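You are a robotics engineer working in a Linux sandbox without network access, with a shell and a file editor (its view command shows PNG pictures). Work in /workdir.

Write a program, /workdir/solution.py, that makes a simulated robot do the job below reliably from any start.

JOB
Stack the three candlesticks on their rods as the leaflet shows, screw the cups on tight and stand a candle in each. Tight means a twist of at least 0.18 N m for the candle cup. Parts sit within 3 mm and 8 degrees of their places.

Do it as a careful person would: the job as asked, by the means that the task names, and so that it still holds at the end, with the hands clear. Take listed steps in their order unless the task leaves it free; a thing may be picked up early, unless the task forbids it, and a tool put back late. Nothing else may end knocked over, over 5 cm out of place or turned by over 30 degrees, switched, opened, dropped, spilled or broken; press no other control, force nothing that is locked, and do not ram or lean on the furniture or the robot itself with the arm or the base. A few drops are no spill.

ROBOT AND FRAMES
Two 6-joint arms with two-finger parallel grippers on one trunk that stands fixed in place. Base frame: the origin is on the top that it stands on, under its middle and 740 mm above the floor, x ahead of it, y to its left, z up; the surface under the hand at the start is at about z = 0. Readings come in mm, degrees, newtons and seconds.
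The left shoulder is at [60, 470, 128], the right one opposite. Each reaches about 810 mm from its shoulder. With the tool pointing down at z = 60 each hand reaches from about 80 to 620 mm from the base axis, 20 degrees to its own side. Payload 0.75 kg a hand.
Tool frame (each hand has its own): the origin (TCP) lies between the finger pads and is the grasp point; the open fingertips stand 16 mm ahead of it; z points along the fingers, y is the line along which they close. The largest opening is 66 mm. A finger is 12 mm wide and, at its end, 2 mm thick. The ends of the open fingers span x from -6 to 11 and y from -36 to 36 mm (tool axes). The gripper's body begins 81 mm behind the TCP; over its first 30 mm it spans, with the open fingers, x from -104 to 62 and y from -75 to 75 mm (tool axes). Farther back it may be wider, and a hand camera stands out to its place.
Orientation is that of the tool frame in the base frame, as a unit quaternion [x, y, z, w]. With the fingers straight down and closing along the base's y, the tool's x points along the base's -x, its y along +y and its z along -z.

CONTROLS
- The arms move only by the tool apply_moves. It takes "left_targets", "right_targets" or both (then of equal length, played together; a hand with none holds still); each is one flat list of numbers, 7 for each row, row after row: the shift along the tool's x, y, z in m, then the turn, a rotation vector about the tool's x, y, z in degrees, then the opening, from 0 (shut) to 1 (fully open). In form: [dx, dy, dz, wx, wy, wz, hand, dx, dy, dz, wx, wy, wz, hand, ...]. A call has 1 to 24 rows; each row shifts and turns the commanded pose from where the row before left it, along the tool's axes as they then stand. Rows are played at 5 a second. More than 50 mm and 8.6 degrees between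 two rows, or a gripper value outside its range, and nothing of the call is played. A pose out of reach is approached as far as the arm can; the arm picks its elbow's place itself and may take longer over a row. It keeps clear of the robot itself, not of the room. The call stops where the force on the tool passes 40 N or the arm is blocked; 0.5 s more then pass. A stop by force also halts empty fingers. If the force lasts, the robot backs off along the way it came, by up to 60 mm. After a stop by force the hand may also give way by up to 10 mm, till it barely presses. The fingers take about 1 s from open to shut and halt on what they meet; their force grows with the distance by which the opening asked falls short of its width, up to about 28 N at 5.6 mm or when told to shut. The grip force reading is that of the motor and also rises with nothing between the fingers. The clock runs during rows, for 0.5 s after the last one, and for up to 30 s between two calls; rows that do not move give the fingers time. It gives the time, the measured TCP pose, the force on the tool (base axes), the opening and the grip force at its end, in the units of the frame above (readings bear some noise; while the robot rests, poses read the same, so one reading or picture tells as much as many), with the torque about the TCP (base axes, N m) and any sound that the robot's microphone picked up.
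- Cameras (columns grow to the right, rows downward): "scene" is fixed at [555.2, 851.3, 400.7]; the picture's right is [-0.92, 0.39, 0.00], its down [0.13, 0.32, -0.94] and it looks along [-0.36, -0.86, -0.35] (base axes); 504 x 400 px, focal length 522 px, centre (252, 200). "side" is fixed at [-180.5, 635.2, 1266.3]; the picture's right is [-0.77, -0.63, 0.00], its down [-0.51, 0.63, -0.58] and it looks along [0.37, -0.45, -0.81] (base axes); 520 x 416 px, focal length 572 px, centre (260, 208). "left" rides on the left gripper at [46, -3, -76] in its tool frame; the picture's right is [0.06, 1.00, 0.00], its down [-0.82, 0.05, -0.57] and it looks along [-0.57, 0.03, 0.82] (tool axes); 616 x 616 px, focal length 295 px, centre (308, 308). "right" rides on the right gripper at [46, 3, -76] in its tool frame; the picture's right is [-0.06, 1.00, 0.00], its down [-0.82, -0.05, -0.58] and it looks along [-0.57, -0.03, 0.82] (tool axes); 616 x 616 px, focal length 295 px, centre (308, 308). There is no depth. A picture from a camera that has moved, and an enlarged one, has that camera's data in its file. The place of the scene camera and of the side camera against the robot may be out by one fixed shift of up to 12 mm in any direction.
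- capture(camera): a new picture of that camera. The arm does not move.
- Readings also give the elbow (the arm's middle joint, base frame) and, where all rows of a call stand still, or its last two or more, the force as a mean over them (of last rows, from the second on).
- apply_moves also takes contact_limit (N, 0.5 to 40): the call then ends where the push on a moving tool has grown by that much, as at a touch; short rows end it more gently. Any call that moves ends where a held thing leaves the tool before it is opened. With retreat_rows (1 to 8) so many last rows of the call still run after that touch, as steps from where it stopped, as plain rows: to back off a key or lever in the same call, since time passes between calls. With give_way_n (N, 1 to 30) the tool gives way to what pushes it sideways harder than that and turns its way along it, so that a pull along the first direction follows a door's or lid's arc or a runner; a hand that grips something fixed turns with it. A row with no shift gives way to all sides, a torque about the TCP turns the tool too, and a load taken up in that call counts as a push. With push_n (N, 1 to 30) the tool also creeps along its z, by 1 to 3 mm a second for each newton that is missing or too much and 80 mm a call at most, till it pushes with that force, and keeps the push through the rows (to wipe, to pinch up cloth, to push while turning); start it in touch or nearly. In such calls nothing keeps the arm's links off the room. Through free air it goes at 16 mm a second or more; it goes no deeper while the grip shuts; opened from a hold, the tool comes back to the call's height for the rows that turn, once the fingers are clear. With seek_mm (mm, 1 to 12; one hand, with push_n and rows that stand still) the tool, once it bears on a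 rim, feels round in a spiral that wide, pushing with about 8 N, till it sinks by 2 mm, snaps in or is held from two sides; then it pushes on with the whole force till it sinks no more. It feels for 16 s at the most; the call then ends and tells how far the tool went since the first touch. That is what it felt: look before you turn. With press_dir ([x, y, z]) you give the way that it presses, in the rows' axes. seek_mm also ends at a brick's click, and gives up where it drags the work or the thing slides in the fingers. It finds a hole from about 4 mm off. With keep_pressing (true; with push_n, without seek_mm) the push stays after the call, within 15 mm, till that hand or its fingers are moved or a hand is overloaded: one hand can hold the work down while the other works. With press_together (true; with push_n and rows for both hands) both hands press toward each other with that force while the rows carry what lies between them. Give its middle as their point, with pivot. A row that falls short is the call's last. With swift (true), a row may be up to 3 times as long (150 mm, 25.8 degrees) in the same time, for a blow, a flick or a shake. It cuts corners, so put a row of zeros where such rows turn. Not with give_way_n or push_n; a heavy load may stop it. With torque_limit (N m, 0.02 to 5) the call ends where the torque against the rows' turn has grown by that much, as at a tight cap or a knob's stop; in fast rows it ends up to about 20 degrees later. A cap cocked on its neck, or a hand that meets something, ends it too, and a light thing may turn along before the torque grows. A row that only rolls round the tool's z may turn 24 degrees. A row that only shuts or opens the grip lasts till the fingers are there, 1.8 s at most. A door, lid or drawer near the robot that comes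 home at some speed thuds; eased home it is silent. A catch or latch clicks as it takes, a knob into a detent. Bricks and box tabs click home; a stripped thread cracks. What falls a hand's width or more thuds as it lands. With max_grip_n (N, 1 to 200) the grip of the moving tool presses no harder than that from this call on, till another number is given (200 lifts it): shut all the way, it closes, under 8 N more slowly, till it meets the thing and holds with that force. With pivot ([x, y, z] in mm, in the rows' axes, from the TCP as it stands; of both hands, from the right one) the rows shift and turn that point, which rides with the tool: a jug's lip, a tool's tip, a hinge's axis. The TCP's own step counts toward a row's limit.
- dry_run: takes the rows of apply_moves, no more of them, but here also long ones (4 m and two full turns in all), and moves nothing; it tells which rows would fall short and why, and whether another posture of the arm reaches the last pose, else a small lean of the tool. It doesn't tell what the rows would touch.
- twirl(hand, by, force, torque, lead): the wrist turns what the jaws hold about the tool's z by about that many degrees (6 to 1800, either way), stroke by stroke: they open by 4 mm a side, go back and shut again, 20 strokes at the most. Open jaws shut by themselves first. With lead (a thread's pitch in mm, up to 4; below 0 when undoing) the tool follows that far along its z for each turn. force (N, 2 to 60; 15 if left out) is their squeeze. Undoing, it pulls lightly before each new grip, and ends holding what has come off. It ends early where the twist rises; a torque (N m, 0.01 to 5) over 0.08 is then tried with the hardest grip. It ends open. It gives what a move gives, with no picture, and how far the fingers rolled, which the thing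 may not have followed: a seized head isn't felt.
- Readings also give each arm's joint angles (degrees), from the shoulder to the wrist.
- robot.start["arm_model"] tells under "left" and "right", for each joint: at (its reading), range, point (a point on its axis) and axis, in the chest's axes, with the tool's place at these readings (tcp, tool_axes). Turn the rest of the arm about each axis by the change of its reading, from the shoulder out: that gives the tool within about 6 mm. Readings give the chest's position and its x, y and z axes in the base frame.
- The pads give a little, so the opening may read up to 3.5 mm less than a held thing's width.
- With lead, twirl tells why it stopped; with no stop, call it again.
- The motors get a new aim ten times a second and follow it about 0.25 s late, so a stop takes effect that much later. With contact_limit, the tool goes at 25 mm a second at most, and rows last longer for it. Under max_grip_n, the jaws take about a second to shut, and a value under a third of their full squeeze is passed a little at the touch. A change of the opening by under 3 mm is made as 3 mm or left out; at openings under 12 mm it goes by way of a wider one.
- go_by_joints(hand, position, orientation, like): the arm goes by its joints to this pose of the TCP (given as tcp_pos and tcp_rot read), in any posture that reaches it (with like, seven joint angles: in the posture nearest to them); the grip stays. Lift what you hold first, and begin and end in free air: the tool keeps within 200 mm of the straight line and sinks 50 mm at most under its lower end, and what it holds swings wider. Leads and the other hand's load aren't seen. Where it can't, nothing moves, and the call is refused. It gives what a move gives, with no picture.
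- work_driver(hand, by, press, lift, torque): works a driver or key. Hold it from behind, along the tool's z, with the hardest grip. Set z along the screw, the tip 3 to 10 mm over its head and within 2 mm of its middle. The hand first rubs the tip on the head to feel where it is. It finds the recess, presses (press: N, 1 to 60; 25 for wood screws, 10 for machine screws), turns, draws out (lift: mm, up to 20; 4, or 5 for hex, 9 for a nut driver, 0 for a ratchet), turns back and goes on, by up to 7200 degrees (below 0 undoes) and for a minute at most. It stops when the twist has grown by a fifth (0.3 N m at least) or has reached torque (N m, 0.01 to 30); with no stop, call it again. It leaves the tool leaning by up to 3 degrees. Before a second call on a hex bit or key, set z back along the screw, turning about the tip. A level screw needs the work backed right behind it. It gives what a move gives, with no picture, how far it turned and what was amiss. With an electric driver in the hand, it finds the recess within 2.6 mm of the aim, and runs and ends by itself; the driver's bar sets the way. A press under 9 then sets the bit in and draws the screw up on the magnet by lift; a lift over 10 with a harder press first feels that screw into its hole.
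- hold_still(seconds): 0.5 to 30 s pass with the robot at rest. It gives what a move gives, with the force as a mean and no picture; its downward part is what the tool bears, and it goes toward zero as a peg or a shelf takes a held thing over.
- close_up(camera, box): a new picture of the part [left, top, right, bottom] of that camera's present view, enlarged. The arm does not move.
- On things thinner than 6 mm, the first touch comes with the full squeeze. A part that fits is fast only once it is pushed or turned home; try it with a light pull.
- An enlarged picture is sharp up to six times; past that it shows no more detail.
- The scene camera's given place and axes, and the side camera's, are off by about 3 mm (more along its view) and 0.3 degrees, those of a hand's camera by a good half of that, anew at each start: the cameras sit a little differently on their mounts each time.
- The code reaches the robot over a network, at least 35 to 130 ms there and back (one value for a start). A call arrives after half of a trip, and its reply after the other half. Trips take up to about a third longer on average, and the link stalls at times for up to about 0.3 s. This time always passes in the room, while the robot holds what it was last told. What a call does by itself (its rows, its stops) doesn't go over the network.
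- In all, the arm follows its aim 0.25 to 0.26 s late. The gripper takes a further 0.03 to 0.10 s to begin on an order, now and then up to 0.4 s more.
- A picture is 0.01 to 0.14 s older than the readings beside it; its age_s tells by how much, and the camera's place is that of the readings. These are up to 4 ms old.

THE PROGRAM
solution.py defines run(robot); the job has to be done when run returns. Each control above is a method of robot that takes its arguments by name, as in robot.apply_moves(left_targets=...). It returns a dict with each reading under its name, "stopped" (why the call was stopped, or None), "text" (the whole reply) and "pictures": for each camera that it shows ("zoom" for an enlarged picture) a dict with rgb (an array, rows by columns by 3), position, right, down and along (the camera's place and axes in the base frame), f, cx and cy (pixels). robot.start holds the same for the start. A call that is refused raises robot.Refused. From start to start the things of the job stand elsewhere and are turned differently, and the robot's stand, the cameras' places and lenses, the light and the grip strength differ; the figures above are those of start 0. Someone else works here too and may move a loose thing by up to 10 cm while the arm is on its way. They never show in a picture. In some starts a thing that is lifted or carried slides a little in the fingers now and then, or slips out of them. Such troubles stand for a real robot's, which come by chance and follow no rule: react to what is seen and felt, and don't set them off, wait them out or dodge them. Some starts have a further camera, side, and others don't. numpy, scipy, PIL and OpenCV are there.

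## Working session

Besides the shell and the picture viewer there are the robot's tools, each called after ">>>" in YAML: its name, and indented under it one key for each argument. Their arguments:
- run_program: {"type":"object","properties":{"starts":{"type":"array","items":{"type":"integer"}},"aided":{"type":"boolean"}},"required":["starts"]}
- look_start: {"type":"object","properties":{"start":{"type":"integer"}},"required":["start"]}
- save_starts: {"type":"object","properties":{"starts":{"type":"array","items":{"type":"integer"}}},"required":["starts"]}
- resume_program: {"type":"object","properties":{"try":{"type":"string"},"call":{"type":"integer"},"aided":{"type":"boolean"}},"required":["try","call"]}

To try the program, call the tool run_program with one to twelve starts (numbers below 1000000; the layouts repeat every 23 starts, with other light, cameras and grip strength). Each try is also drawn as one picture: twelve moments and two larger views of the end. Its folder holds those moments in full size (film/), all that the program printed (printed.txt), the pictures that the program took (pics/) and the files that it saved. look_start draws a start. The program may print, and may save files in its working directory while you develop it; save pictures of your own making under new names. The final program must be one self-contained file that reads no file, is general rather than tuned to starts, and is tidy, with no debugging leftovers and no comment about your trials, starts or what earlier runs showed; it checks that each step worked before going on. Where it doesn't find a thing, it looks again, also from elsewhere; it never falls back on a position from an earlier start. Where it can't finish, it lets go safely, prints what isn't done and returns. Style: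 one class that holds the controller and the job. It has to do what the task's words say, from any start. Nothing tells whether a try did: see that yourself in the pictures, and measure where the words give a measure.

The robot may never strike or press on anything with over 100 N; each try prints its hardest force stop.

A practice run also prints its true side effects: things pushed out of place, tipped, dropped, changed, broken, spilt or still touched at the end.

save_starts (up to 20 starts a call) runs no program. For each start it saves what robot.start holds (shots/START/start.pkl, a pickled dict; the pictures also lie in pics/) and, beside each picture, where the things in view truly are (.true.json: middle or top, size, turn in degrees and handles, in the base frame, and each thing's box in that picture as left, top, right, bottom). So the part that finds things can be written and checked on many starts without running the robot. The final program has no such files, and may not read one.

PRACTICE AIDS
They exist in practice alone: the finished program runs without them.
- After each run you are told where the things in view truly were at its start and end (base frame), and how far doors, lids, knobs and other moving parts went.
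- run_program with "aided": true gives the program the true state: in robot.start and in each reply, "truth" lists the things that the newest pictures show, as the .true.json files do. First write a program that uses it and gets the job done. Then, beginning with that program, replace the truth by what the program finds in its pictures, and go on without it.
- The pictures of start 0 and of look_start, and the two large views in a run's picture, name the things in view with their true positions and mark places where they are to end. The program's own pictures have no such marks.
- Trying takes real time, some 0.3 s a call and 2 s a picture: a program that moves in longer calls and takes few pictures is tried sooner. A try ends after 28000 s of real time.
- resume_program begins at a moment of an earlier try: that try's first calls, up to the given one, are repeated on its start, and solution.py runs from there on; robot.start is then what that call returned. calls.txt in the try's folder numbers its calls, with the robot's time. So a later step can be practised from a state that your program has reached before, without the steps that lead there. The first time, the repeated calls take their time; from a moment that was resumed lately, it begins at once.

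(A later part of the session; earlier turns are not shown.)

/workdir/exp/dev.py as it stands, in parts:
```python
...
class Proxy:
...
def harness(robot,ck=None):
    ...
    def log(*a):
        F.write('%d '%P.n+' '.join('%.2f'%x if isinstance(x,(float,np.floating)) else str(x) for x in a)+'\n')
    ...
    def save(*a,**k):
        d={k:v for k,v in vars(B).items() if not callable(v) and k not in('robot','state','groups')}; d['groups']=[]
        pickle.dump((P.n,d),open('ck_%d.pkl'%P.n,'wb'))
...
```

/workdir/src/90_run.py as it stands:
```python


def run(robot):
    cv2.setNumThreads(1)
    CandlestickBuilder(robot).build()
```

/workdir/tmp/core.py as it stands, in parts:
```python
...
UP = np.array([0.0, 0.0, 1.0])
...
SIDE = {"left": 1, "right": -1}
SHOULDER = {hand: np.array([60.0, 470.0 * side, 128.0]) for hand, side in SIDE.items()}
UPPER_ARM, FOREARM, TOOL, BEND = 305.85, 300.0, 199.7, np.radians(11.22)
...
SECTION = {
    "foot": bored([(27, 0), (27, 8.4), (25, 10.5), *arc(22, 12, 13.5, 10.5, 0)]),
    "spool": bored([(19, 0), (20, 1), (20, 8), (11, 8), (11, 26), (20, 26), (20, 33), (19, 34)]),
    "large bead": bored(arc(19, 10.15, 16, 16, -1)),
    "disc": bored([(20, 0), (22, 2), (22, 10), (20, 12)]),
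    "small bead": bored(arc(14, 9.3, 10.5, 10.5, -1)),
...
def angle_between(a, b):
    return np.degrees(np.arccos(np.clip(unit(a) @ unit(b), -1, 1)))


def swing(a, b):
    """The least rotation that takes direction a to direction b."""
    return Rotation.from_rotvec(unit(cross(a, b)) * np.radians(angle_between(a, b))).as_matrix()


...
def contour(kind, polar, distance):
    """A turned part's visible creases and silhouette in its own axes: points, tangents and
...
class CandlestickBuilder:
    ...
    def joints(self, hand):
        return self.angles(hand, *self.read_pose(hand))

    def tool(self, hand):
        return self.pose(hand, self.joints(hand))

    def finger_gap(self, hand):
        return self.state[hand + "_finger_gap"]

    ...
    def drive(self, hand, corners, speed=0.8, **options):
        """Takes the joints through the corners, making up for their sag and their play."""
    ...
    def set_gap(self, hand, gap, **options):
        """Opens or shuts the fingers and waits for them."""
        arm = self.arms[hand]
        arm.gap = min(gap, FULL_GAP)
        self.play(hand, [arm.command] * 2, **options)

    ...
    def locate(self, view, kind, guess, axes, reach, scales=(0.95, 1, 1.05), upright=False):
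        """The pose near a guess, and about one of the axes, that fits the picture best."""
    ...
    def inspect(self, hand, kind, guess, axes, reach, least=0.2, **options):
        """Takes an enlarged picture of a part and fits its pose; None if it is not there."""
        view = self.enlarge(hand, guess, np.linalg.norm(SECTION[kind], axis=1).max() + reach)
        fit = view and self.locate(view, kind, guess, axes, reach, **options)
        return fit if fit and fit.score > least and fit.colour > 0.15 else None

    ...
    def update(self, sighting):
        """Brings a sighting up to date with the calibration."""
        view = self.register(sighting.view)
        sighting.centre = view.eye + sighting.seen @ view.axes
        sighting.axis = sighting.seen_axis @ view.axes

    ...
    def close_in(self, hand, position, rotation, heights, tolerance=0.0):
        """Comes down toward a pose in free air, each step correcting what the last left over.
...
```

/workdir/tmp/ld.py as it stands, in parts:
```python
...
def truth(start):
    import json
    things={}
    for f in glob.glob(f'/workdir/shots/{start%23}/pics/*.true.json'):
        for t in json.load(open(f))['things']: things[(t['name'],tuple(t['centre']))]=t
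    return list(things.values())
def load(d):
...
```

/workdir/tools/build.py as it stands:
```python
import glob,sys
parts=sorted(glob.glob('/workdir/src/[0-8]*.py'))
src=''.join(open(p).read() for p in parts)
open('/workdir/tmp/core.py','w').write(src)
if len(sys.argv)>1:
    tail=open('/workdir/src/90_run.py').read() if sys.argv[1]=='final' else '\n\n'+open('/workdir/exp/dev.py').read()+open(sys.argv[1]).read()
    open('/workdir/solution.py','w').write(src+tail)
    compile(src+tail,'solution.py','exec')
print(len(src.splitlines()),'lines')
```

>>> resume_program:
  try: "020_start0"
  call: 736

```text
start 0: the program ran to its end; ended at 1053 s after 62 calls; force stops 0; side effects: none; picture: runs/021_start0/film.png
truly, at the start (base frame, mm): candlestick plank middle [315.0, -65.0, 97.0], turned -90.0 degrees; bell foot middle [413.0, -530.0, 18.0], turned -44.0 degrees; large bead middle [238.0, -302.0, 25.0], turned 130.0 degrees; turned disc middle [165.0, -74.0, 13.0], turned 90.0 degrees; drip plate middle [304.0, -509.0, 14.0], turned 77.0 degrees; dinner candle middle [309.0, -407.0, 52.0], turned 34.0 degrees; bell foot middle [395.0, 390.0, 20.0], turned -93.0 degrees; turned spool middle [377.0, -256.0, 26.0], turned -154.0 degrees; large bead middle [476.0, -10.0, 25.0], turned 37.0 degrees; turned disc middle [473.0, 149.0, 15.0], turned -55.0 degrees; small bead middle [483.0, 232.0, 20.0], turned 134.0 degrees; drip plate middle [326.0, 306.0, 14.0], turned 39.0 degrees; dinner candle middle [508.0, -341.0, 52.0], turned -71.0 degrees; bell foot middle [226.0, 31.0, 21.0], turned -3.0 degrees; large bead middle [493.0, 74.0, 25.0], turned -100.0 degrees; turned disc middle [243.0, 363.0, 15.0], turned 11.0 degrees
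truly, at the end (base frame, mm): candlestick plank middle [306.0, -52.0, 97.0], turned -94.0 degrees; bell foot middle [306.0, -52.0, 53.0], turned 54.0 degrees; large bead middle [305.0, -53.0, 115.0], turned 91.0 degrees; turned disc middle [299.0, -152.0, 103.0], turned -22.0 degrees; drip plate middle [299.0, -152.0, 114.0], turned 58.0 degrees; dinner candle middle [309.0, -407.0, 52.0], turned 34.0 degrees; bell foot middle [312.0, 47.0, 53.0], turned 143.0 degrees; turned spool middle [305.0, -52.0, 82.0], turned 162.0 degrees; large bead middle [299.0, -152.0, 81.0], turned 15.0 degrees; turned disc middle [305.0, -52.0, 137.0], turned -48.0 degrees; small bead middle [305.0, -52.0, 154.0], turned 81.0 degrees; drip plate middle [312.0, 48.0, 114.0], turned 3.0 degrees; dinner candle middle [508.0, -341.0, 52.0], turned -71.0 degrees; bell foot middle [299.0, -152.0, 53.0], turned -141.0 degrees; large bead middle [312.0, 48.0, 81.0], turned -128.0 degrees; turned disc middle [312.0, 48.0, 103.0], turned -21.0 degrees
AttributeError("'NoneType' object has no attribute 'centre'")
```

```bash
cd /workdir && cat runs/021_start0/log.txt | sed 's/inspect cup OK/ins/' | cut -c1-200
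```

```text
738 back tcp [-1.43 -1.52  3.61] q6 -165.1 lag -0.11 gap 46.20 F [0.3, 1.8, 2.9] T [-0.33, 0.14, -0.08] t 964.60
739   ins sc 0.44 col 0.85 at [ 319.53 -161.36  137.66] d [-0.09 -0.22 -0.13] tilt 0.0
739      in tool [ 1.4  -0.74 11.67] base [-0.69 -0.22 -8.08]
742 centred tcp [-0.66 -0.01  4.96] q6 -165.1 lag 0.18 gap 46.20 F [0.5, -1.7, 4.0] T [-0.34, 0.17, 0.0] t 969.00
744 shut tcp [-0.44 -0.21  4.71] q6 -165.0 lag 0.09 gap 31.40 F [2.8, 1.1, 18.8] T [-0.3, 0.39, -0.02] t 971.60
745 STOP apply_moves stopped in row 16 (right hand): the torque grew by the amount asked; the commanded pose is now the measured one
745 roll tcp [-2.    3.78  2.3 ] q6 130.1 lag 0.20 gap 30.00 F [-1.5, 0.2, -1.9] T [0.15, -0.23, -0.25] t 975.60
746   ins sc 0.43 col 0.87 at [ 319.05 -162.45  136.86] d [-0.49 -1.08 -0.8 ] tilt 0.0
746      in tool [-5.27 -0.05 11.13] base [-1.17 -1.31 -8.88]
748 back tcp [-0.5   3.92 10.21] q6 -166.4 lag 1.25 gap 45.90 F [1.0, 1.3, -4.5] T [0.04, -0.05, -0.05] t 981.00
749   ins sc 0.45 col 0.85 at [ 319.28 -162.25  136.23] d [ 0.24  0.2  -0.62] tilt 0.0
749      in tool [-3.83  4.02 19.58] base [-0.94 -1.11 -9.51]
752 centred tcp [-0.66 -1.61  4.5 ] q6 -167.8 lag 1.53 gap 45.90 F [0.8, 0.8, 6.4] T [-0.34, 0.17, 0.07] t 985.40
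754 shut tcp [-0.84 -1.22  3.74] q6 -167.8 lag 1.61 gap 31.40 F [4.0, 0.9, 20.6] T [-0.17, 0.37, 0.03] t 988.00
755 STOP apply_moves stopped in row 3 (right hand): the torque grew by the amount asked; the commanded pose is now the measured one
755 roll tcp [ 1.24 -0.94  0.1 ] q6 -142.8 lag 0.20 gap 30.40 F [0.5, 1.3, -1.5] T [0.06, -0.04, -0.13] t 989.50
756   ins sc 0.39 col 0.84 at [ 318.95 -162.61  136.61] d [-0.33 -0.36  0.37] tilt 0.0
756      in tool [-2.79  0.06  9.16] base [-1.27 -1.47 -9.13]
758 back tcp [ 1.88 -1.51  6.83] q6 -166.2 lag 1.02 gap 46.50 F [3.8, 4.8, -2.3] T [-0.19, 0.06, 0.01] t 992.50
759   ins sc 0.46 col 0.83 at [ 318.76 -162.24  136.59] d [-0.19  0.37 -0.02] tilt 0.0
759      in tool [-3.01 -2.24 15.89] base [-1.46 -1.1  -9.15]
762 centred tcp [-2.28 -1.32  4.17] q6 -166.9 lag 0.61 gap 46.50 F [1.4, 0.6, 6.1] T [-0.35, 0.14, -0.04] t 996.90
764 shut tcp [-1.83 -1.62  3.89] q6 -167.1 lag 0.74 gap 31.40 F [-1.3, -1.6, 15.6] T [-0.18, 0.39, -0.04] t 999.50
765 fine tcp [-0.21 -0.93  2.46] q6 -156.2 lag 1.41 gap 30.70 F [2.1, -0.6, 12.6] T [-0.23, 0.28, 0.15] t 1001.10
766 fine tcp [ 1.06 -1.03  1.84] q6 -147.0 lag 2.24 gap 30.40 F [2.7, 2.4, 14.0] T [-0.36, 0.14, 0.31] t 1002.80
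767 fine tcp [ 2.48 -1.13  0.71] q6 -136.0 lag 1.21 gap 30.40 F [-2.7, -6.2, 2.8] T [0.13, -0.33, 0.09] t 1004.40
768 fine tcp [ 3.62 -2.33  0.47] q6 -127.1 lag 2.27 gap 29.40 F [5.1, -1.3, 8.8] T [-0.18, 0.33, 0.32] t 1006.00
769 fine tcp [ 5.3  -4.03  0.36] q6 -117.1 lag 2.25 gap 28.70 F [3.8, -3.4, 10.0] T [0.08, 0.04, 0.21] t 1007.60
770 fine tcp [ 5.39 -6.24 -0.21] q6 -106.1 lag 1.27 gap 26.70 F [4.5, -2.6, 9.4] T [-0.38, 0.12, 0.06] t 1009.20
771 fine tcp [ 4.72 -6.14 -1.1 ] q6 -96.8 lag 2.04 gap 25.10 F [1.2, -8.2, 6.3] T [0.38, 0.09, 0.21] t 1010.80
772 STOP apply_moves stopped in row 5 (right hand): the held thing left the tool; the commanded pose is now the measured one
772 fine tcp [ 2.8  -4.55 -1.75] q6 -86.1 lag 0.20 gap 0.00 F [2.3, 1.0, 0.5] T [0.05, 0.07, 0.0] t 1012.60
773 fine tcp [ 3.17 -4.62  4.76] q6 -75.4 lag 0.56 gap 0.00 F [1.0, 0.0, -7.0] T [0.36, -0.15, 0.02] t 1014.20
774 fine tcp [ 3.69 -4.41  5.83] q6 -65.4 lag 0.57 gap 0.00 F [0.4, -1.1, -6.5] T [0.21, -0.06, 0.01] t 1015.90
775 fine tcp [ 3.87 -4.41  6.21] q6 -55.3 lag 0.46 gap 0.00 F [6.7, 6.8, -1.0] T [-0.01, 0.11, 0.05] t 1017.50
776 fine tcp [ 3.89 -4.41  6.45] q6 -45.6 lag 0.82 gap 0.00 F [5.1, 6.4, -1.9] T [-0.02, 0.12, 0.01] t 1019.10
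777 fine tcp [ 3.8  -4.01  6.8 ] q6 -35.5 lag 0.75 gap 0.00 F [3.6, 4.0, -2.2] T [-0.18, 0.03, 0.05] t 1020.70
778 fine tcp [ 3.91 -4.1   7.2 ] q6 -25.4 lag 0.62 gap 0.00 F [3.2, 2.5, -2.1] T [-0.13, -0.04, 0.07] t 1022.40
779 fine tcp [ 3.78 -4.5   7.44] q6 -15.3 lag 0.46 gap 0.00 F [2.1, 1.7, -4.3] T [0.23, -0.28, 0.11] t 1024.00
780 fine tcp [ 4.08 -4.1   7.79] q6 -5.4 lag 0.55 gap 0.00 F [2.4, 3.0, -3.8] T [0.16, -0.27, 0.07] t 1025.60
781 fine tcp [ 3.89 -4.3   8.21] q6 4.4 lag 0.81 gap 0.00 F [3.9, 4.7, -1.4] T [-0.05, -0.02, 0.04] t 1027.20
782 fine tcp [ 3.79 -4.4   8.42] q6 14.4 lag 0.79 gap 0.00 F [4.5, 4.8, -1.6] T [-0.08, -0.08, 0.05] t 1028.80
783 fine tcp [ 3.39 -4.1   8.64] q6 24.7 lag 0.49 gap 0.00 F [3.4, 3.8, -2.0] T [0.05, -0.17, 0.07] t 1030.40
784 fine tcp [ 3.87 -4.4   9.12] q6 34.6 lag 0.64 gap 0.00 F [2.2, 2.2, -0.6] T [-0.08, 0.09, 0.04] t 1032.00
785 fine tcp [ 4.5  -4.99  9.5 ] q6 44.5 lag 0.75 gap 0.00 F [1.6, 0.6, -2.3] T [0.01, -0.05, 0.06] t 1033.70
786 fine tcp [ 4.52 -5.59  9.58] q6 54.5 lag 0.71 gap 0.00 F [0.5, -2.0, -2.7] T [0.12, 0.0, 0.03] t 1035.30
787 fine tcp [ 4.72 -5.59  9.78] q6 64.6 lag 0.58 gap 0.00 F [1.5, -0.7, -2.2] T [0.05, 0.06, 0.03] t 1036.90
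788 fine tcp [ 4.62 -4.89 10.04] q6 74.5 lag 0.70 gap 0.00 F [1.4, 1.5, -2.2] T [-0.01, -0.12, 0.08] t 1038.50
789 fine tcp [ 4.2  -4.49 10.16] q6 84.5 lag 0.67 gap 0.00 F [3.7, 5.0, 0.2] T [-0.21, 0.01, 0.02] t 1040.10
790 fine tcp [ 4.3  -4.59 10.35] q6 94.7 lag 0.51 gap 0.00 F [2.7, 2.9, -1.4] T [-0.11, -0.01, 0.03] t 1041.70
791 fine tcp [ 4.41 -4.59 10.48] q6 104.5 lag 0.68 gap 0.00 F [3.9, 2.6, -0.2] T [-0.19, 0.2, 0.02] t 1043.30
792 fine tcp [ 4.62 -4.89 10.56] q6 114.2 lag 1.03 gap 0.00 F [3.3, 2.8, 1.9] T [-0.05, 0.12, 0.06] t 1045.00
793 fine tcp [ 4.53 -4.99 10.57] q6 124.3 lag 0.86 gap 0.00 F [3.0, 2.8, -0.3] T [-0.17, 0.01, 0.01] t 1046.60
794 fine tcp [ 4.52 -4.49 10.69] q6 134.3 lag 0.90 gap 0.00 F [6.5, 6.7, 2.1] T [-0.35, 0.19, 0.05] t 1048.20
795 fine tcp [ 4.83 -4.49 10.82] q6 144.6 lag 0.64 gap 0.00 F [-0.7, 0.2, -2.7] T [0.22, -0.23, 0.05] t 1049.80
796 fine tcp [ 4.61 -4.39 11.1 ] q6 154.7 lag 0.50 gap 0.00 F [-2.4, -3.6, -5.0] T [0.29, -0.23, 0.05] t 1051.40
797 fine tcp [ 4.52 -4.39 11.33] q6 164.6 lag 0.62 gap 0.00 F [2.6, 2.1, -0.4] T [0.13, -0.12, 0.05] t 1053.00
798   inspect cup REJECTED sc 0.06 col 0.48 at [ 302.96 -170.83  116.9 ] d [-15.8   -8.6  -19.69] tilt 0.0
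798 Traceback (most recent call last):
  File "solution.py", line 1643, in run
    c=see(c)
  File "solution.py", line 1627, in see
    B.log('     in tool',(fit.centre-p)@R,'base',fit.centre-entry); return fit.centre
                          ^^^^^^^^^^
AttributeError: 'NoneType' object has no attribute 'centre'
```

```bash
cd /workdir
cat > exp/e5.py <<'EOF'
VERBOSE=0
def run(robot):
    B=harness(robot,'/workdir/runs/020_start0/ck_736.pkl'); P=B.robot; h='right'; rod=B.rods[2]
    entry=np.array([320.22,-161.14,145.74]); c=entry+[-0.6,0,-7.95]
    np.set_printoptions(precision=1)
    def st(tag):
        p,R=B.tool(h); a=B.arms[h]
        B.log(tag,'q6 %.1f lag %.2f'%(np.degrees(B.joints(h)[5]),np.degrees(a.command[5]-B.joints(h)[5])),'T',B.state[h+'_wrist_torque'][2],'gap %.1f'%B.finger_gap(h),'tcp',p-entry,'Fz',B.state[h+'_force'][2])
    def roll(deg,speed,**k):
        q=B.arms[h].aim.copy(); q[5]=np.radians(deg); return B.drive(h,[q],speed,**k)
    def see(c):
        fit=B.inspect(h,'cup',c,[UP],8,upright=True); p,R=B.tool(h)
        B.log('     in tool',(fit.centre-p)@R,'base',fit.centre-entry); return fit.centre
    def regrip(c,g,x,z):
        B.set_gap(h,46); roll(g,0.95); c=see(c)
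        R=B.tool(h)[1]; R=swing(R[:,2],-UP)@R
        B.close_in(h,c+UP*z-R[:,0]*x,R,(1.5,1,0.5,0,0),0.5)
        B.set_gap(h,0); st('shut'); return see(c)
    try:
        c=regrip(c,-160,0,8); roll(60,0.95); st('roll'); c=see(c); B.save()
        for x,z in((0,6),(2,6),(2,12)):
            g=-60; c=regrip(c,g,x,z); over=0
            while over<5 and g<60:
                g+=3 if over or abs(B.state[h+'_wrist_torque'][2])>0.11 else 6; roll(g,0.3); st('fine')
                over+=over>0 or abs(B.state[h+'_wrist_torque'][2])>0.24
            c=see(c)
            for k in range(10):
                g-=2 if k<5 else 8; roll(g,0.3); st('undo')
            c=see(c)
    except Exception as e: B.log(traceback.format_exc()); print(repr(e))
EOF
python3 tools/build.py exp/e5.py
```

```text
1528 lines
```

>>> resume_program:
  try: "020_start0"
  call: 736

```text
start 0: the program ran to its end; ended at 1118 s after 120 calls; force stops 0; side effects: sticks cup2 is still touched; picture: runs/022_start0/film.png
truly, at the start (base frame, mm): candlestick plank middle [315.0, -65.0, 97.0], turned -90.0 degrees; bell foot middle [413.0, -530.0, 18.0], turned -44.0 degrees; large bead middle [238.0, -302.0, 25.0], turned 130.0 degrees; turned disc middle [165.0, -74.0, 13.0], turned 90.0 degrees; drip plate middle [304.0, -509.0, 14.0], turned 77.0 degrees; dinner candle middle [309.0, -407.0, 52.0], turned 34.0 degrees; bell foot middle [395.0, 390.0, 20.0], turned -93.0 degrees; turned spool middle [377.0, -256.0, 26.0], turned -154.0 degrees; large bead middle [476.0, -10.0, 25.0], turned 37.0 degrees; turned disc middle [473.0, 149.0, 15.0], turned -55.0 degrees; small bead middle [483.0, 232.0, 20.0], turned 134.0 degrees; drip plate middle [326.0, 306.0,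 14.0], turned 39.0 degrees; dinner candle middle [508.0, -341.0, 52.0], turned -71.0 degrees; bell foot middle [226.0, 31.0, 21.0], turned -3.0 degrees; large bead middle [493.0, 74.0, 25.0], turned -100.0 degrees; turned disc middle [243.0, 363.0, 15.0], turned 11.0 degrees
truly, at the end (base frame, mm): candlestick plank middle [316.0, -66.0, 97.0], turned -90.0 degrees; bell foot middle [316.0, -65.0, 53.0], turned 58.0 degrees; large bead middle [316.0, -66.0, 115.0], turned 95.0 degrees; turned disc middle [317.0, -166.0, 103.0], turned -20.0 degrees; drip plate middle [317.0, -165.0, 114.0], turned 58.0 degrees; dinner candle middle [309.0, -407.0, 52.0], turned 34.0 degrees; bell foot middle [316.0, 34.0, 53.0], turned 148.0 degrees; turned spool middle [316.0, -66.0, 82.0], turned 166.0 degrees; large bead middle [317.0, -165.0, 81.0], turned 17.0 degrees; turned disc middle [317.0, -65.0, 137.0], turned -44.0 degrees; small bead middle [316.0, -66.0, 154.0], turned 86.0 degrees; drip plate middle [316.0, 34.0, 114.0], turned 7.0 degrees; dinner candle middle [508.0, -341.0, 52.0], turned -71.0 degrees; bell foot middle [317.0, -166.0, 53.0], turned -138.0 degrees; large bead middle [316.0, 34.0, 81.0], turned -124.0 degrees; turned disc middle [316.0, 34.0, 103.0], turned -17.0 degrees
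```

```bash
cd /workdir && cat runs/022_start0/log.txt | grep -v inspect | cut -c1-200
```

```text
739      in tool [ 1.4 -1.  11.7] base [-0.6 -0.3 -8.1]
745 shut q6 -160.2 lag -0.12 T -0.04 gap 31.0 tcp [-0.6 -0.5 -0.7] Fz 1.00
746      in tool [ 0.3 -0.2  7.7] base [-0.4 -0.2 -8.4]
747 roll q6 59.5 lag 0.70 T 0.09 gap 31.0 tcp [-1.1 -0.9 -1.4] Fz 1.40
748      in tool [ 0.4 -0.1  7.7] base [-1.5 -1.  -9.1]
751      in tool [-1.2  0.1  7.5] base [-1.1 -1.1 -9. ]
755 shut q6 -60.1 lag -0.14 T 0.03 gap 31.0 tcp [-0.4 -0.7 -2.6] Fz 1.00
756      in tool [ 0.5 -0.1  6.2] base [-0.2 -1.2 -8.8]
757 fine q6 -54.0 lag 0.22 T 0.05 gap 31.0 tcp [-0.4 -0.8 -2.7] Fz 3.20
758 fine q6 -48.3 lag 0.49 T 0.08 gap 31.0 tcp [-0.3 -0.7 -2.7] Fz 2.60
759 fine q6 -42.3 lag 0.54 T 0.12 gap 31.0 tcp [-0.2 -0.7 -2.7] Fz 1.00
760 fine q6 -39.7 lag 0.90 T 0.15 gap 31.0 tcp [-0.2 -0.6 -2.7] Fz 1.90
761 fine q6 -36.8 lag 0.96 T 0.16 gap 31.0 tcp [-0.2 -0.6 -2.7] Fz 1.10
762 fine q6 -33.5 lag 0.70 T 0.13 gap 31.0 tcp [-0.1 -0.6 -2.7] Fz 1.80
763 fine q6 -30.5 lag 0.68 T 0.18 gap 31.0 tcp [-0.1 -0.6 -2.8] Fz 2.70
764 fine q6 -27.8 lag 1.05 T 0.23 gap 31.0 tcp [-0.  -0.5 -2.8] Fz -0.60
765 fine q6 -24.9 lag 1.06 T 0.20 gap 31.0 tcp [-0.  -0.4 -2.8] Fz 3.10
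766 fine q6 -21.7 lag 0.92 T 0.24 gap 31.0 tcp [-0.1 -0.3 -2.8] Fz 1.70
767 fine q6 -18.8 lag 1.00 T 0.20 gap 31.0 tcp [ 0.  -0.2 -2.8] Fz 1.70
768 fine q6 -15.9 lag 1.08 T 0.19 gap 31.0 tcp [ 0.4  0.2 -2.8] Fz 3.40
769 fine q6 -12.8 lag 1.02 T 0.22 gap 31.0 tcp [ 0.6  0.5 -2.9] Fz 5.90
770 fine q6 -10.0 lag 1.20 T 0.26 gap 31.0 tcp [ 0.8  0.7 -2.9] Fz 6.20
771 fine q6 -7.0 lag 1.24 T 0.25 gap 31.0 tcp [ 1.1  0.9 -2.8] Fz 6.90
772 fine q6 -4.0 lag 1.20 T 0.25 gap 31.0 tcp [ 1.2  0.9 -2.8] Fz 1.00
773 fine q6 -1.3 lag 1.51 T 0.27 gap 31.0 tcp [ 1.2  0.8 -2.9] Fz 0.30
774 fine q6 2.0 lag 1.20 T 0.24 gap 31.0 tcp [ 1.3  0.7 -2.9] Fz 3.70
775      in tool [ 2.  -0.1  5.7] base [ 0.  -0.8 -8.6]
776 undo q6 1.7 lag -0.92 T -0.21 gap 31.0 tcp [ 1.2  0.7 -2.8] Fz -0.10
777 undo q6 -0.1 lag -1.06 T -0.19 gap 31.0 tcp [ 1.1  0.7 -2.8] Fz 1.00
778 undo q6 -2.4 lag -0.76 T -0.24 gap 31.0 tcp [ 1.   0.5 -2.8] Fz 0.20
779 undo q6 -4.3 lag -0.90 T -0.28 gap 31.0 tcp [ 1.1  0.6 -2.9] Fz 8.50
780 undo q6 -6.4 lag -0.78 T -0.16 gap 31.0 tcp [ 1.1  0.8 -3. ] Fz -0.50
781 undo q6 -14.3 lag -0.90 T -0.24 gap 31.0 tcp [ 1.   0.9 -2.9] Fz 0.50
782 undo q6 -22.6 lag -0.57 T -0.16 gap 31.0 tcp [ 0.8  1.  -2.9] Fz 2.80
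783 undo q6 -30.8 lag -0.41 T -0.17 gap 31.0 tcp [ 0.4  0.8 -3.1] Fz 11.30
784 undo q6 -39.0 lag -0.22 T -0.06 gap 31.0 tcp [ 0.1  0.9 -3.1] Fz 1.90
785 undo q6 -46.8 lag -0.38 T -0.09 gap 31.0 tcp [-0.1  0.9 -3.1] Fz 7.30
786      in tool [ 1.9 -0.1  5.6] base [ 0.2 -1.1 -8.7]
789      in tool [1.3 1.5 5.5] base [ 0.2 -0.8 -9. ]
793 shut q6 -60.2 lag 0.22 T 0.00 gap 31.0 tcp [-0.2  0.9 -2.1] Fz 0.40
794      in tool [ 1.6 -0.1  6.5] base [ 0.4 -0.7 -8.7]
795 fine q6 -54.3 lag 0.45 T 0.12 gap 31.0 tcp [-0.1  0.9 -2.2] Fz -0.30
796 fine q6 -51.2 lag 0.43 T 0.07 gap 31.0 tcp [-0.   0.9 -2.1] Fz -0.90
797 fine q6 -45.5 lag 0.71 T 0.11 gap 31.0 tcp [ 0.1  1.  -2.1] Fz -0.20
798 fine q6 -39.8 lag 1.01 T 0.13 gap 31.0 tcp [ 0.2  1.  -2.2] Fz -0.80
799 fine q6 -36.4 lag 0.62 T 0.17 gap 31.0 tcp [ 0.3  0.8 -2.3] Fz 0.60
800 fine q6 -33.6 lag 0.83 T 0.20 gap 31.0 tcp [ 0.3  0.8 -2.3] Fz 1.20
801 fine q6 -30.7 lag 0.90 T 0.17 gap 31.0 tcp [ 0.4  0.9 -2.3] Fz 1.40
802 fine q6 -28.1 lag 1.26 T 0.17 gap 31.0 tcp [ 0.5  0.9 -2.2] Fz 0.70
803 fine q6 -25.0 lag 1.24 T 0.19 gap 31.0 tcp [ 0.6  1.  -2.3] Fz 0.30
804 fine q6 -22.2 lag 1.42 T 0.23 gap 31.0 tcp [ 0.7  1.1 -2.3] Fz 0.40
805 fine q6 -19.0 lag 1.16 T 0.31 gap 31.0 tcp [ 0.8  1.2 -2.2] Fz 0.50
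806 fine q6 -16.1 lag 1.30 T 0.25 gap 31.0 tcp [ 1.2  1.3 -2.3] Fz -0.20
807 fine q6 -12.9 lag 1.06 T 0.24 gap 31.0 tcp [ 1.4  1.2 -2.4] Fz 1.70
808 fine q6 -10.1 lag 1.29 T 0.20 gap 31.0 tcp [ 1.6  1.5 -2.3] Fz 4.10
809 fine q6 -7.1 lag 1.27 T 0.21 gap 31.0 tcp [ 1.5  1.6 -2.3] Fz 3.30
810      in tool [ 2.9 -0.1  6.4] base [-0.1 -0.9 -8.7]
811 undo q6 -7.5 lag -0.69 T -0.20 gap 31.0 tcp [ 1.5  1.6 -2.2] Fz 0.00
812 undo q6 -9.1 lag -1.09 T -0.21 gap 31.0 tcp [ 1.3  1.5 -2.3] Fz -0.60
813 undo q6 -11.2 lag -1.03 T -0.21 gap 31.0 tcp [ 1.2  1.5 -2.2] Fz -0.20
814 undo q6 -13.3 lag -0.88 T -0.22 gap 31.0 tcp [ 1.2  1.5 -2.2] Fz 7.30
815 undo q6 -15.7 lag -0.46 T -0.20 gap 31.0 tcp [ 1.1  1.6 -2.2] Fz 4.20
816 undo q6 -23.4 lag -0.81 T -0.15 gap 31.0 tcp [ 1.1  1.9 -2.2] Fz 0.10
817 undo q6 -32.2 lag -0.05 T -0.07 gap 31.0 tcp [ 0.8  2.  -2.2] Fz 2.90
818 undo q6 -40.1 lag -0.15 T -0.10 gap 31.0 tcp [ 0.4  2.  -2.1] Fz 3.10
819 undo q6 -48.0 lag -0.15 T -0.08 gap 31.0 tcp [ 0.2  2.  -2.1] Fz 7.30
820 undo q6 -56.0 lag -0.18 T -0.04 gap 31.0 tcp [ 0.1  1.9 -2.1] Fz 4.50
821      in tool [ 2.5 -0.1  6.6] base [ 0.8 -0.6 -8.7]
824      in tool [2.4 0.8 6.5] base [ 0.6 -0.4 -8.7]
829 shut q6 -60.9 lag 0.10 T -0.02 gap 30.7 tcp [-0.1  1.6  3.8] Fz -0.70
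830      in tool [ 2.2 -0.1 12.5] base [ 0.8 -0.6 -8.7]
831 fine q6 -54.7 lag 0.87 T 0.04 gap 30.7 tcp [0.  1.7 3.8] Fz -0.10
832 fine q6 -48.6 lag 0.83 T 0.07 gap 30.7 tcp [0.2 1.7 3.8] Fz -0.70
833 fine q6 -42.5 lag 0.74 T 0.10 gap 30.7 tcp [0.4 1.6 3.8] Fz 0.00
834 fine q6 -36.5 lag 0.74 T 0.11 gap 30.7 tcp [0.7 1.6 3.8] Fz -0.50
835 fine q6 -30.6 lag 0.81 T 0.14 gap 30.7 tcp [0.9 1.6 3.7] Fz 0.70
836 fine q6 -27.8 lag 0.95 T 0.09 gap 30.7 tcp [1.  1.5 3.6] Fz 2.60
837 fine q6 -22.1 lag 1.26 T 0.20 gap 30.4 tcp [1.1 1.4 3.6] Fz -0.10
838 fine q6 -18.7 lag 0.93 T 0.16 gap 30.4 tcp [1.2 1.3 3.6] Fz 1.50
839 fine q6 -16.2 lag 1.40 T 0.23 gap 30.4 tcp [1.4 1.4 3.6] Fz -0.20
840 fine q6 -13.3 lag 1.55 T 0.33 gap 30.4 tcp [1.5 1.4 3.6] Fz -0.30
841 fine q6 -10.6 lag 1.79 T 0.30 gap 30.4 tcp [1.6 1.3 3.7] Fz 0.20
842 fine q6 -7.3 lag 1.50 T 0.28 gap 30.4 tcp [1.6 1.1 3.7] Fz -0.20
843 fine q6 -4.7 lag 1.87 T 0.41 gap 30.4 tcp [1.4 1.  3.7] Fz 0.50
844 fine q6 -1.8 lag 2.01 T 0.39 gap 30.4 tcp [1.3 0.9 3.7] Fz 4.80
845      in tool [ 1.7 -0.1 12.6] base [ 0.3 -0.6 -8.9]
846 undo q6 -1.9 lag -0.28 T -0.16 gap 30.4 tcp [1.3 0.9 3.7] Fz -0.40
847 undo q6 -3.0 lag -1.24 T -0.32 gap 30.4 tcp [1.4 0.9 3.6] Fz -2.60
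848 undo q6 -5.1 lag -1.09 T -0.36 gap 30.4 tcp [1.5 0.9 3.7] Fz 4.00
849 undo q6 -7.2 lag -1.03 T -0.32 gap 30.4 tcp [1.5 1.  3.7] Fz 0.90
850 undo q6 -9.3 lag -0.94 T -0.25 gap 30.4 tcp [1.4 1.  3.7] Fz 0.70
851 undo q6 -17.7 lag -0.49 T -0.19 gap 30.4 tcp [1.5 1.1 3.7] Fz 0.70
852 undo q6 -25.9 lag -0.34 T -0.12 gap 30.4 tcp [1.4 1.2 3.8] Fz 2.40
853 undo q6 -34.1 lag -0.14 T -0.09 gap 30.4 tcp [1.3 1.2 3.8] Fz -0.20
854 undo q6 -42.0 lag -0.22 T -0.08 gap 30.4 tcp [1.3 1.3 3.9] Fz 4.60
855 undo q6 -50.1 lag -0.06 T -0.08 gap 30.4 tcp [1.2 1.3 3.9] Fz 0.60
856      in tool [ 1.5 -0.1 12.5] base [ 1.6 -0.3 -8.7]
```

```bash
cd /workdir && ls runs/020_start0/pics | head -8; ls runs/020_start0/pics | wc -l; cat runs/020_start0/pics/$(ls runs/020_start0/pics | grep json | head -1); ls runs/009_start23 | head; cat tmp/ld.py
```

```text
720_zoom.json
720_zoom.png
722_zoom.json
722_zoom.png
728_zoom.json
728_zoom.png
730_zoom.json
730_zoom.png
60
{"position": [307.5, -223.5, 247.6], "right": [-0.9656, 0.2598, -0.0064], "down": [0.1927, 0.7324, 0.6531], "along": [0.1744, 0.6294, -0.7573], "f": 1189.1, "cx": 334.2, "cy": 789.1, "age_s": 0.104}calls.txt
film
film.png
log.pkl
pics
printed.txt
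solution.py
import sys,pickle,glob,time; sys.path.insert(0,'/workdir/tmp')
from core import *
np.set_printoptions(precision=1,suppress=True,linewidth=200)
KIND={'bell foot':'foot','large bead':'large bead','turned disc':'disc','drip plate':'plate','small bead':'small bead','turned spool':'spool','dinner candle':'candle'}
def truth(start):
    import json
    things={}
    for f in glob.glob(f'/workdir/shots/{start%23}/pics/*.true.json'):
        for t in json.load(open(f))['things']: things[(t['name'],tuple(t['centre']))]=t
    return list(things.values())
def load(d):
    T,arms,views,S,LOG=pickle.load(open(d+'/log.pkl','rb'))[:5]
    st=int(d.split('start')[-1])
    start=pickle.load(open(f'/workdir/shots/{st%23}/start.pkl','rb'))
    B=CandlestickBuilder(Record(start=start)); B.arms=arms
    for v in views+[s.view for s in S]:
        if v.rgb.ndim==1: v.rgb=cv2.imdecode(v.rgb,1)
    return T or truth(st),B,views,S,LOG
```

```bash
cd /workdir && export OMP_NUM_THREADS=1 && cat > tmp/h1.py <<'EOF'
from ld import *
import core
for d in sorted(glob.glob('/workdir/runs/010_start*'))[:3]:
    T,B,views,S,LOG=load(d)
    cups=[s for s in S if s.kind=='cup' and s.score>0.3 and np.linalg.norm(s.seen)<330 and angle_between(s.view.eye-s.centre,s.axis)>25][:8]
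    out=[]
    for H in (32,33,34,35,36):
        h=H/2
        core.SECTION['cup']=np.array([(0,-h),(16.1,-h),(16.1,h-2.1),(17,h-2.1),(17,h),(12.4,h),(11.4,h-1),(11.4,h-16),(0,h-16)])
        contour.cache_clear()
        sc=[];zz=[]
        for s in cups:
            B.update(s)
            f=B.locate(s.view,'cup',s.centre,[s.axis],3); sc.append(f.score); zz.append(f.centre[2]-h)
        out.append('%d: %.3f z0 %.1f'%(H,np.mean(sc),np.median(zz)))
    print(d[-8:],len(cups),out)
EOF
cd tmp && python3 h1.py
```

```text
_start23 0 ['32: nan z0 nan', '33: nan z0 nan', '34: nan z0 nan', '35: nan z0 nan', '36: nan z0 nan']
_start28 0 ['32: nan z0 nan', '33: nan z0 nan', '34: nan z0 nan', '35: nan z0 nan', '36: nan z0 nan']
_start31 0 ['32: nan z0 nan', '33: nan z0 nan', '34: nan z0 nan', '35: nan z0 nan', '36: nan z0 nan']
numpy/_core/fromnumeric.py:3860: RuntimeWarning: Mean of empty slice.
  return _methods._mean(a, axis=axis, dtype=dtype,
numpy/_core/_methods.py:144: RuntimeWarning: invalid value encountered in scalar divide
  ret = ret.dtype.type(ret / rcount)
```

```bash
cd /workdir/tmp && export OMP_NUM_THREADS=1 && sed -i "s/s.score>0.3 and np.linalg.norm(s.seen)<330 and angle_between(s.view.eye-s.centre,s.axis)>25/s.score>0.25 and np.linalg.norm(s.seen)<400/" h1.py && sed -i 's/    cups=/    print([(s.kind,round(s.score,2),int(np.linalg.norm(s.seen))) for s in S if "cup" in s.kind][:5])\n    cups=/' h1.py && python3 h1.py 2>&1 | tail -8; ls -d ../runs/010*
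```

```text
[('cup', np.float64(0.28), 331), ('cup', np.float64(0.51), 450), ('cup', np.float64(0.47), 384), ('cup', np.float64(0.48), 363), ('cup', np.float64(0.46), 411)]
_start23 8 ['32: 0.446 z0 13.6', '33: 0.452 z0 12.9', '34: 0.449 z0 11.7', '35: 0.439 z0 11.1', '36: 0.434 z0 9.8']
[('cup', np.float64(0.3), 415), ('cup', np.float64(0.28), 384), ('cup', np.float64(0.5), 425), ('cup', np.float64(0.49), 351), ('cup', np.float64(0.48), 378)]
_start28 8 ['32: 0.432 z0 12.8', '33: 0.442 z0 11.5', '34: 0.430 z0 10.3', '35: 0.424 z0 9.4', '36: 0.425 z0 8.1']
[('cup', np.float64(0.42), 445), ('cup', np.float64(0.41), 396), ('cup', np.float64(0.43), 453), ('cup', np.float64(0.36), 372), ('cup', np.float64(0.44), 320)]
_start31 8 ['32: 0.411 z0 13.5', '33: 0.411 z0 12.1', '34: 0.400 z0 10.8', '35: 0.397 z0 10.1', '36: 0.394 z0 9.3']
../runs/010_start23
../runs/010_start28
../runs/010_start31
../runs/010_start43
```

```bash
cd /workdir/tmp && export OMP_NUM_THREADS=1 && cat > r1.py <<'EOF'
from ld import *
for L in range(23):
    t=[x for x in truth(L) if 'plank' in x['name']][0]
    if L==0: print(t)
    c=np.array(t['centre']); yaw=np.radians(t.get('turn',t.get('yaw',t.get('turn_deg',0))))
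    out=[]
    for i in range(3):
        p=c[:2]+np.array([np.cos(yaw),np.sin(yaw)])*(i-1)*100
        r=min(np.linalg.norm(p-SHOULDER[h][:2]) for h in SIDE)
        z=(135.5,190.5,135.5)[i]+200-128
        out.append('r %.0f span seat %.0f entry %.0f'%(r,np.hypot(r,z+10),np.hypot(r,z+10+11+4)))
    print(L,c[:2],int(np.degrees(yaw)),' | '.join(out))
print(np.sqrt(UPPER_ARM**2+FOREARM**2+2*UPPER_ARM*FOREARM*np.cos(np.radians(np.array([27,24,20,15])-11.22))))
s=pickle.load(open('/workdir/shots/0/start.pkl','rb')); print([(j['at'],j['range']) for j in s['arm_model']['right']['joints']] if 'joints' in s['arm_model']['right'] else s['arm_model']['right'])
EOF
python3 r1.py
```

```text
{'name': 'candlestick plank', 'centre': [315.0, -65.0, 97.0], 'size': [300.0, 90.0, 176.0], 'yaw': -90.0, 'tilt': 0, 'foot_top_z': [9.0, 185.0], 'box': [0, 133, 384, 259]}
0 [315. -65.] -90 r 504 span seat 549 entry 555 | r 479 span seat 551 entry 558 | r 398 span seat 453 entry 461
1 [315. -65.] -90 r 504 span seat 549 entry 555 | r 479 span seat 551 entry 558 | r 398 span seat 453 entry 461
2 [315. -65.] -90 r 504 span seat 549 entry 555 | r 479 span seat 551 entry 558 | r 398 span seat 453 entry 461
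3 [348. -96.] 179 r 538 span seat 580 entry 586 | r 472 span seat 545 entry 553 | r 420 span seat 473 entry 480
4 [229. -79.] 161 r 445 span seat 495 entry 502 | r 426 span seat 506 entry 514 | r 430 span seat 482 entry 489
5 [315. -15.] -90 r 462 span seat 510 entry 517 | r 522 span seat 588 entry 596 | r 437 span seat 488 entry 495
6 [334. -87.] -87 r 530 span seat 573 entry 579 | r 471 span seat 544 entry 552 | r 398 span seat 453 entry 461
7 [287. -77.] 176 r 506 span seat 551 entry 557 | r 454 span seat 529 entry 537 | r 420 span seat 473 entry 480
8 [315. -65.] -90 r 504 span seat 549 entry 555 | r 479 span seat 551 entry 558 | r 398 span seat 453 entry 461
9 [315. -65.] -90 r 504 span seat 549 entry 555 | r 479 span seat 551 entry 558 | r 398 span seat 453 entry 461
10 [ 298. -100.] -88 r 525 span seat 568 entry 574 | r 440 span seat 517 entry 526 | r 362 span seat 423 entry 430
11 [238. -87.] -42 r 462 span seat 510 entry 517 | r 422 span seat 503 entry 511 | r 404 span seat 459 entry 467
12 [275. -34.] -1 r 453 span seat 502 entry 509 | r 486 span seat 557 entry 565 | r 536 span seat 579 entry 585
13 [315. -65.] -90 r 504 span seat 549 entry 555 | r 479 span seat 551 entry 558 | r 398 span seat 453 entry 461
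14 [315. -15.] -90 r 462 span seat 510 entry 517 | r 522 span seat 588 entry 596 | r 437 span seat 488 entry 495
15 [318.   7.] -173 r 575 span seat 615 entry 620 | r 530 span seat 596 entry 603 | r 491 span seat 537 entry 543
16 [315. -65.] -90 r 504 span seat 549 entry 555 | r 479 span seat 551 entry 558 | r 398 span seat 453 entry 461
17 [315. -65.] -90 r 504 span seat 549 entry 555 | r 479 span seat 551 entry 558 | r 398 span seat 453 entry 461
18 [312. -70.] -90 r 507 span seat 552 entry 558 | r 473 span seat 546 entry 553 | r 392 span seat 448 entry 456
19 [314. -68.] -90 r 506 span seat 551 entry 557 | r 476 span seat 548 entry 556 | r 395 span seat 451 entry 458
20 [315. -15.] -90 r 462 span seat 510 entry 517 | r 522 span seat 588 entry 596 | r 437 span seat 488 entry 495
21 [315. -65.] -90 r 504 span seat 549 entry 555 | r 479 span seat 551 entry 558 | r 398 span seat 453 entry 461
22 [315. -15.] -90 r 462 span seat 510 entry 517 | r 522 span seat 588 entry 596 | r 437 span seat 488 entry 495
[600.1 602.1 604.1 605.5]
{'at': [48.84, -3.35, 0.0, 73.62, 0.01, 110.23, 48.74], 'range': [[-175.0, 175.0], [-104.0, 70.0], [0.0, 0.0], [2.0, 178.0], [-175.0, 175.0], [-105.0, 126.0], [-175.0, 175.0]], 'point': [[60.0, -470.0, -48.0], [60.0, -470.0, 0.0], [60.0, -470.0, 0.0], [87.6, -438.4, 303.0], [211.5, -296.7, 370.5], [273.4, -225.8, 404.3], [272.8, -226.5, 299.6]], 'axis': [[0.0, 0.0, 1.0], [-0.7529, 0.6581, 0.0], [0.0, 0.0, 0.0], [-0.7529, 0.6581, 0.0], [0.6195, 0.7087, 0.3376], [-0.7529, 0.6581, 0.0001], [-0.0058, -0.0065, -1.0]], 'slides': [False, False, False, False, False, False, False], 'tcp': [272.3, -227.1, 204.6], 'tool_axes': [[-1.0, -0.001, 0.005], [-0.001, 1.0, -0.0065], [-0.005, -0.0065, -1.0]]}
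```

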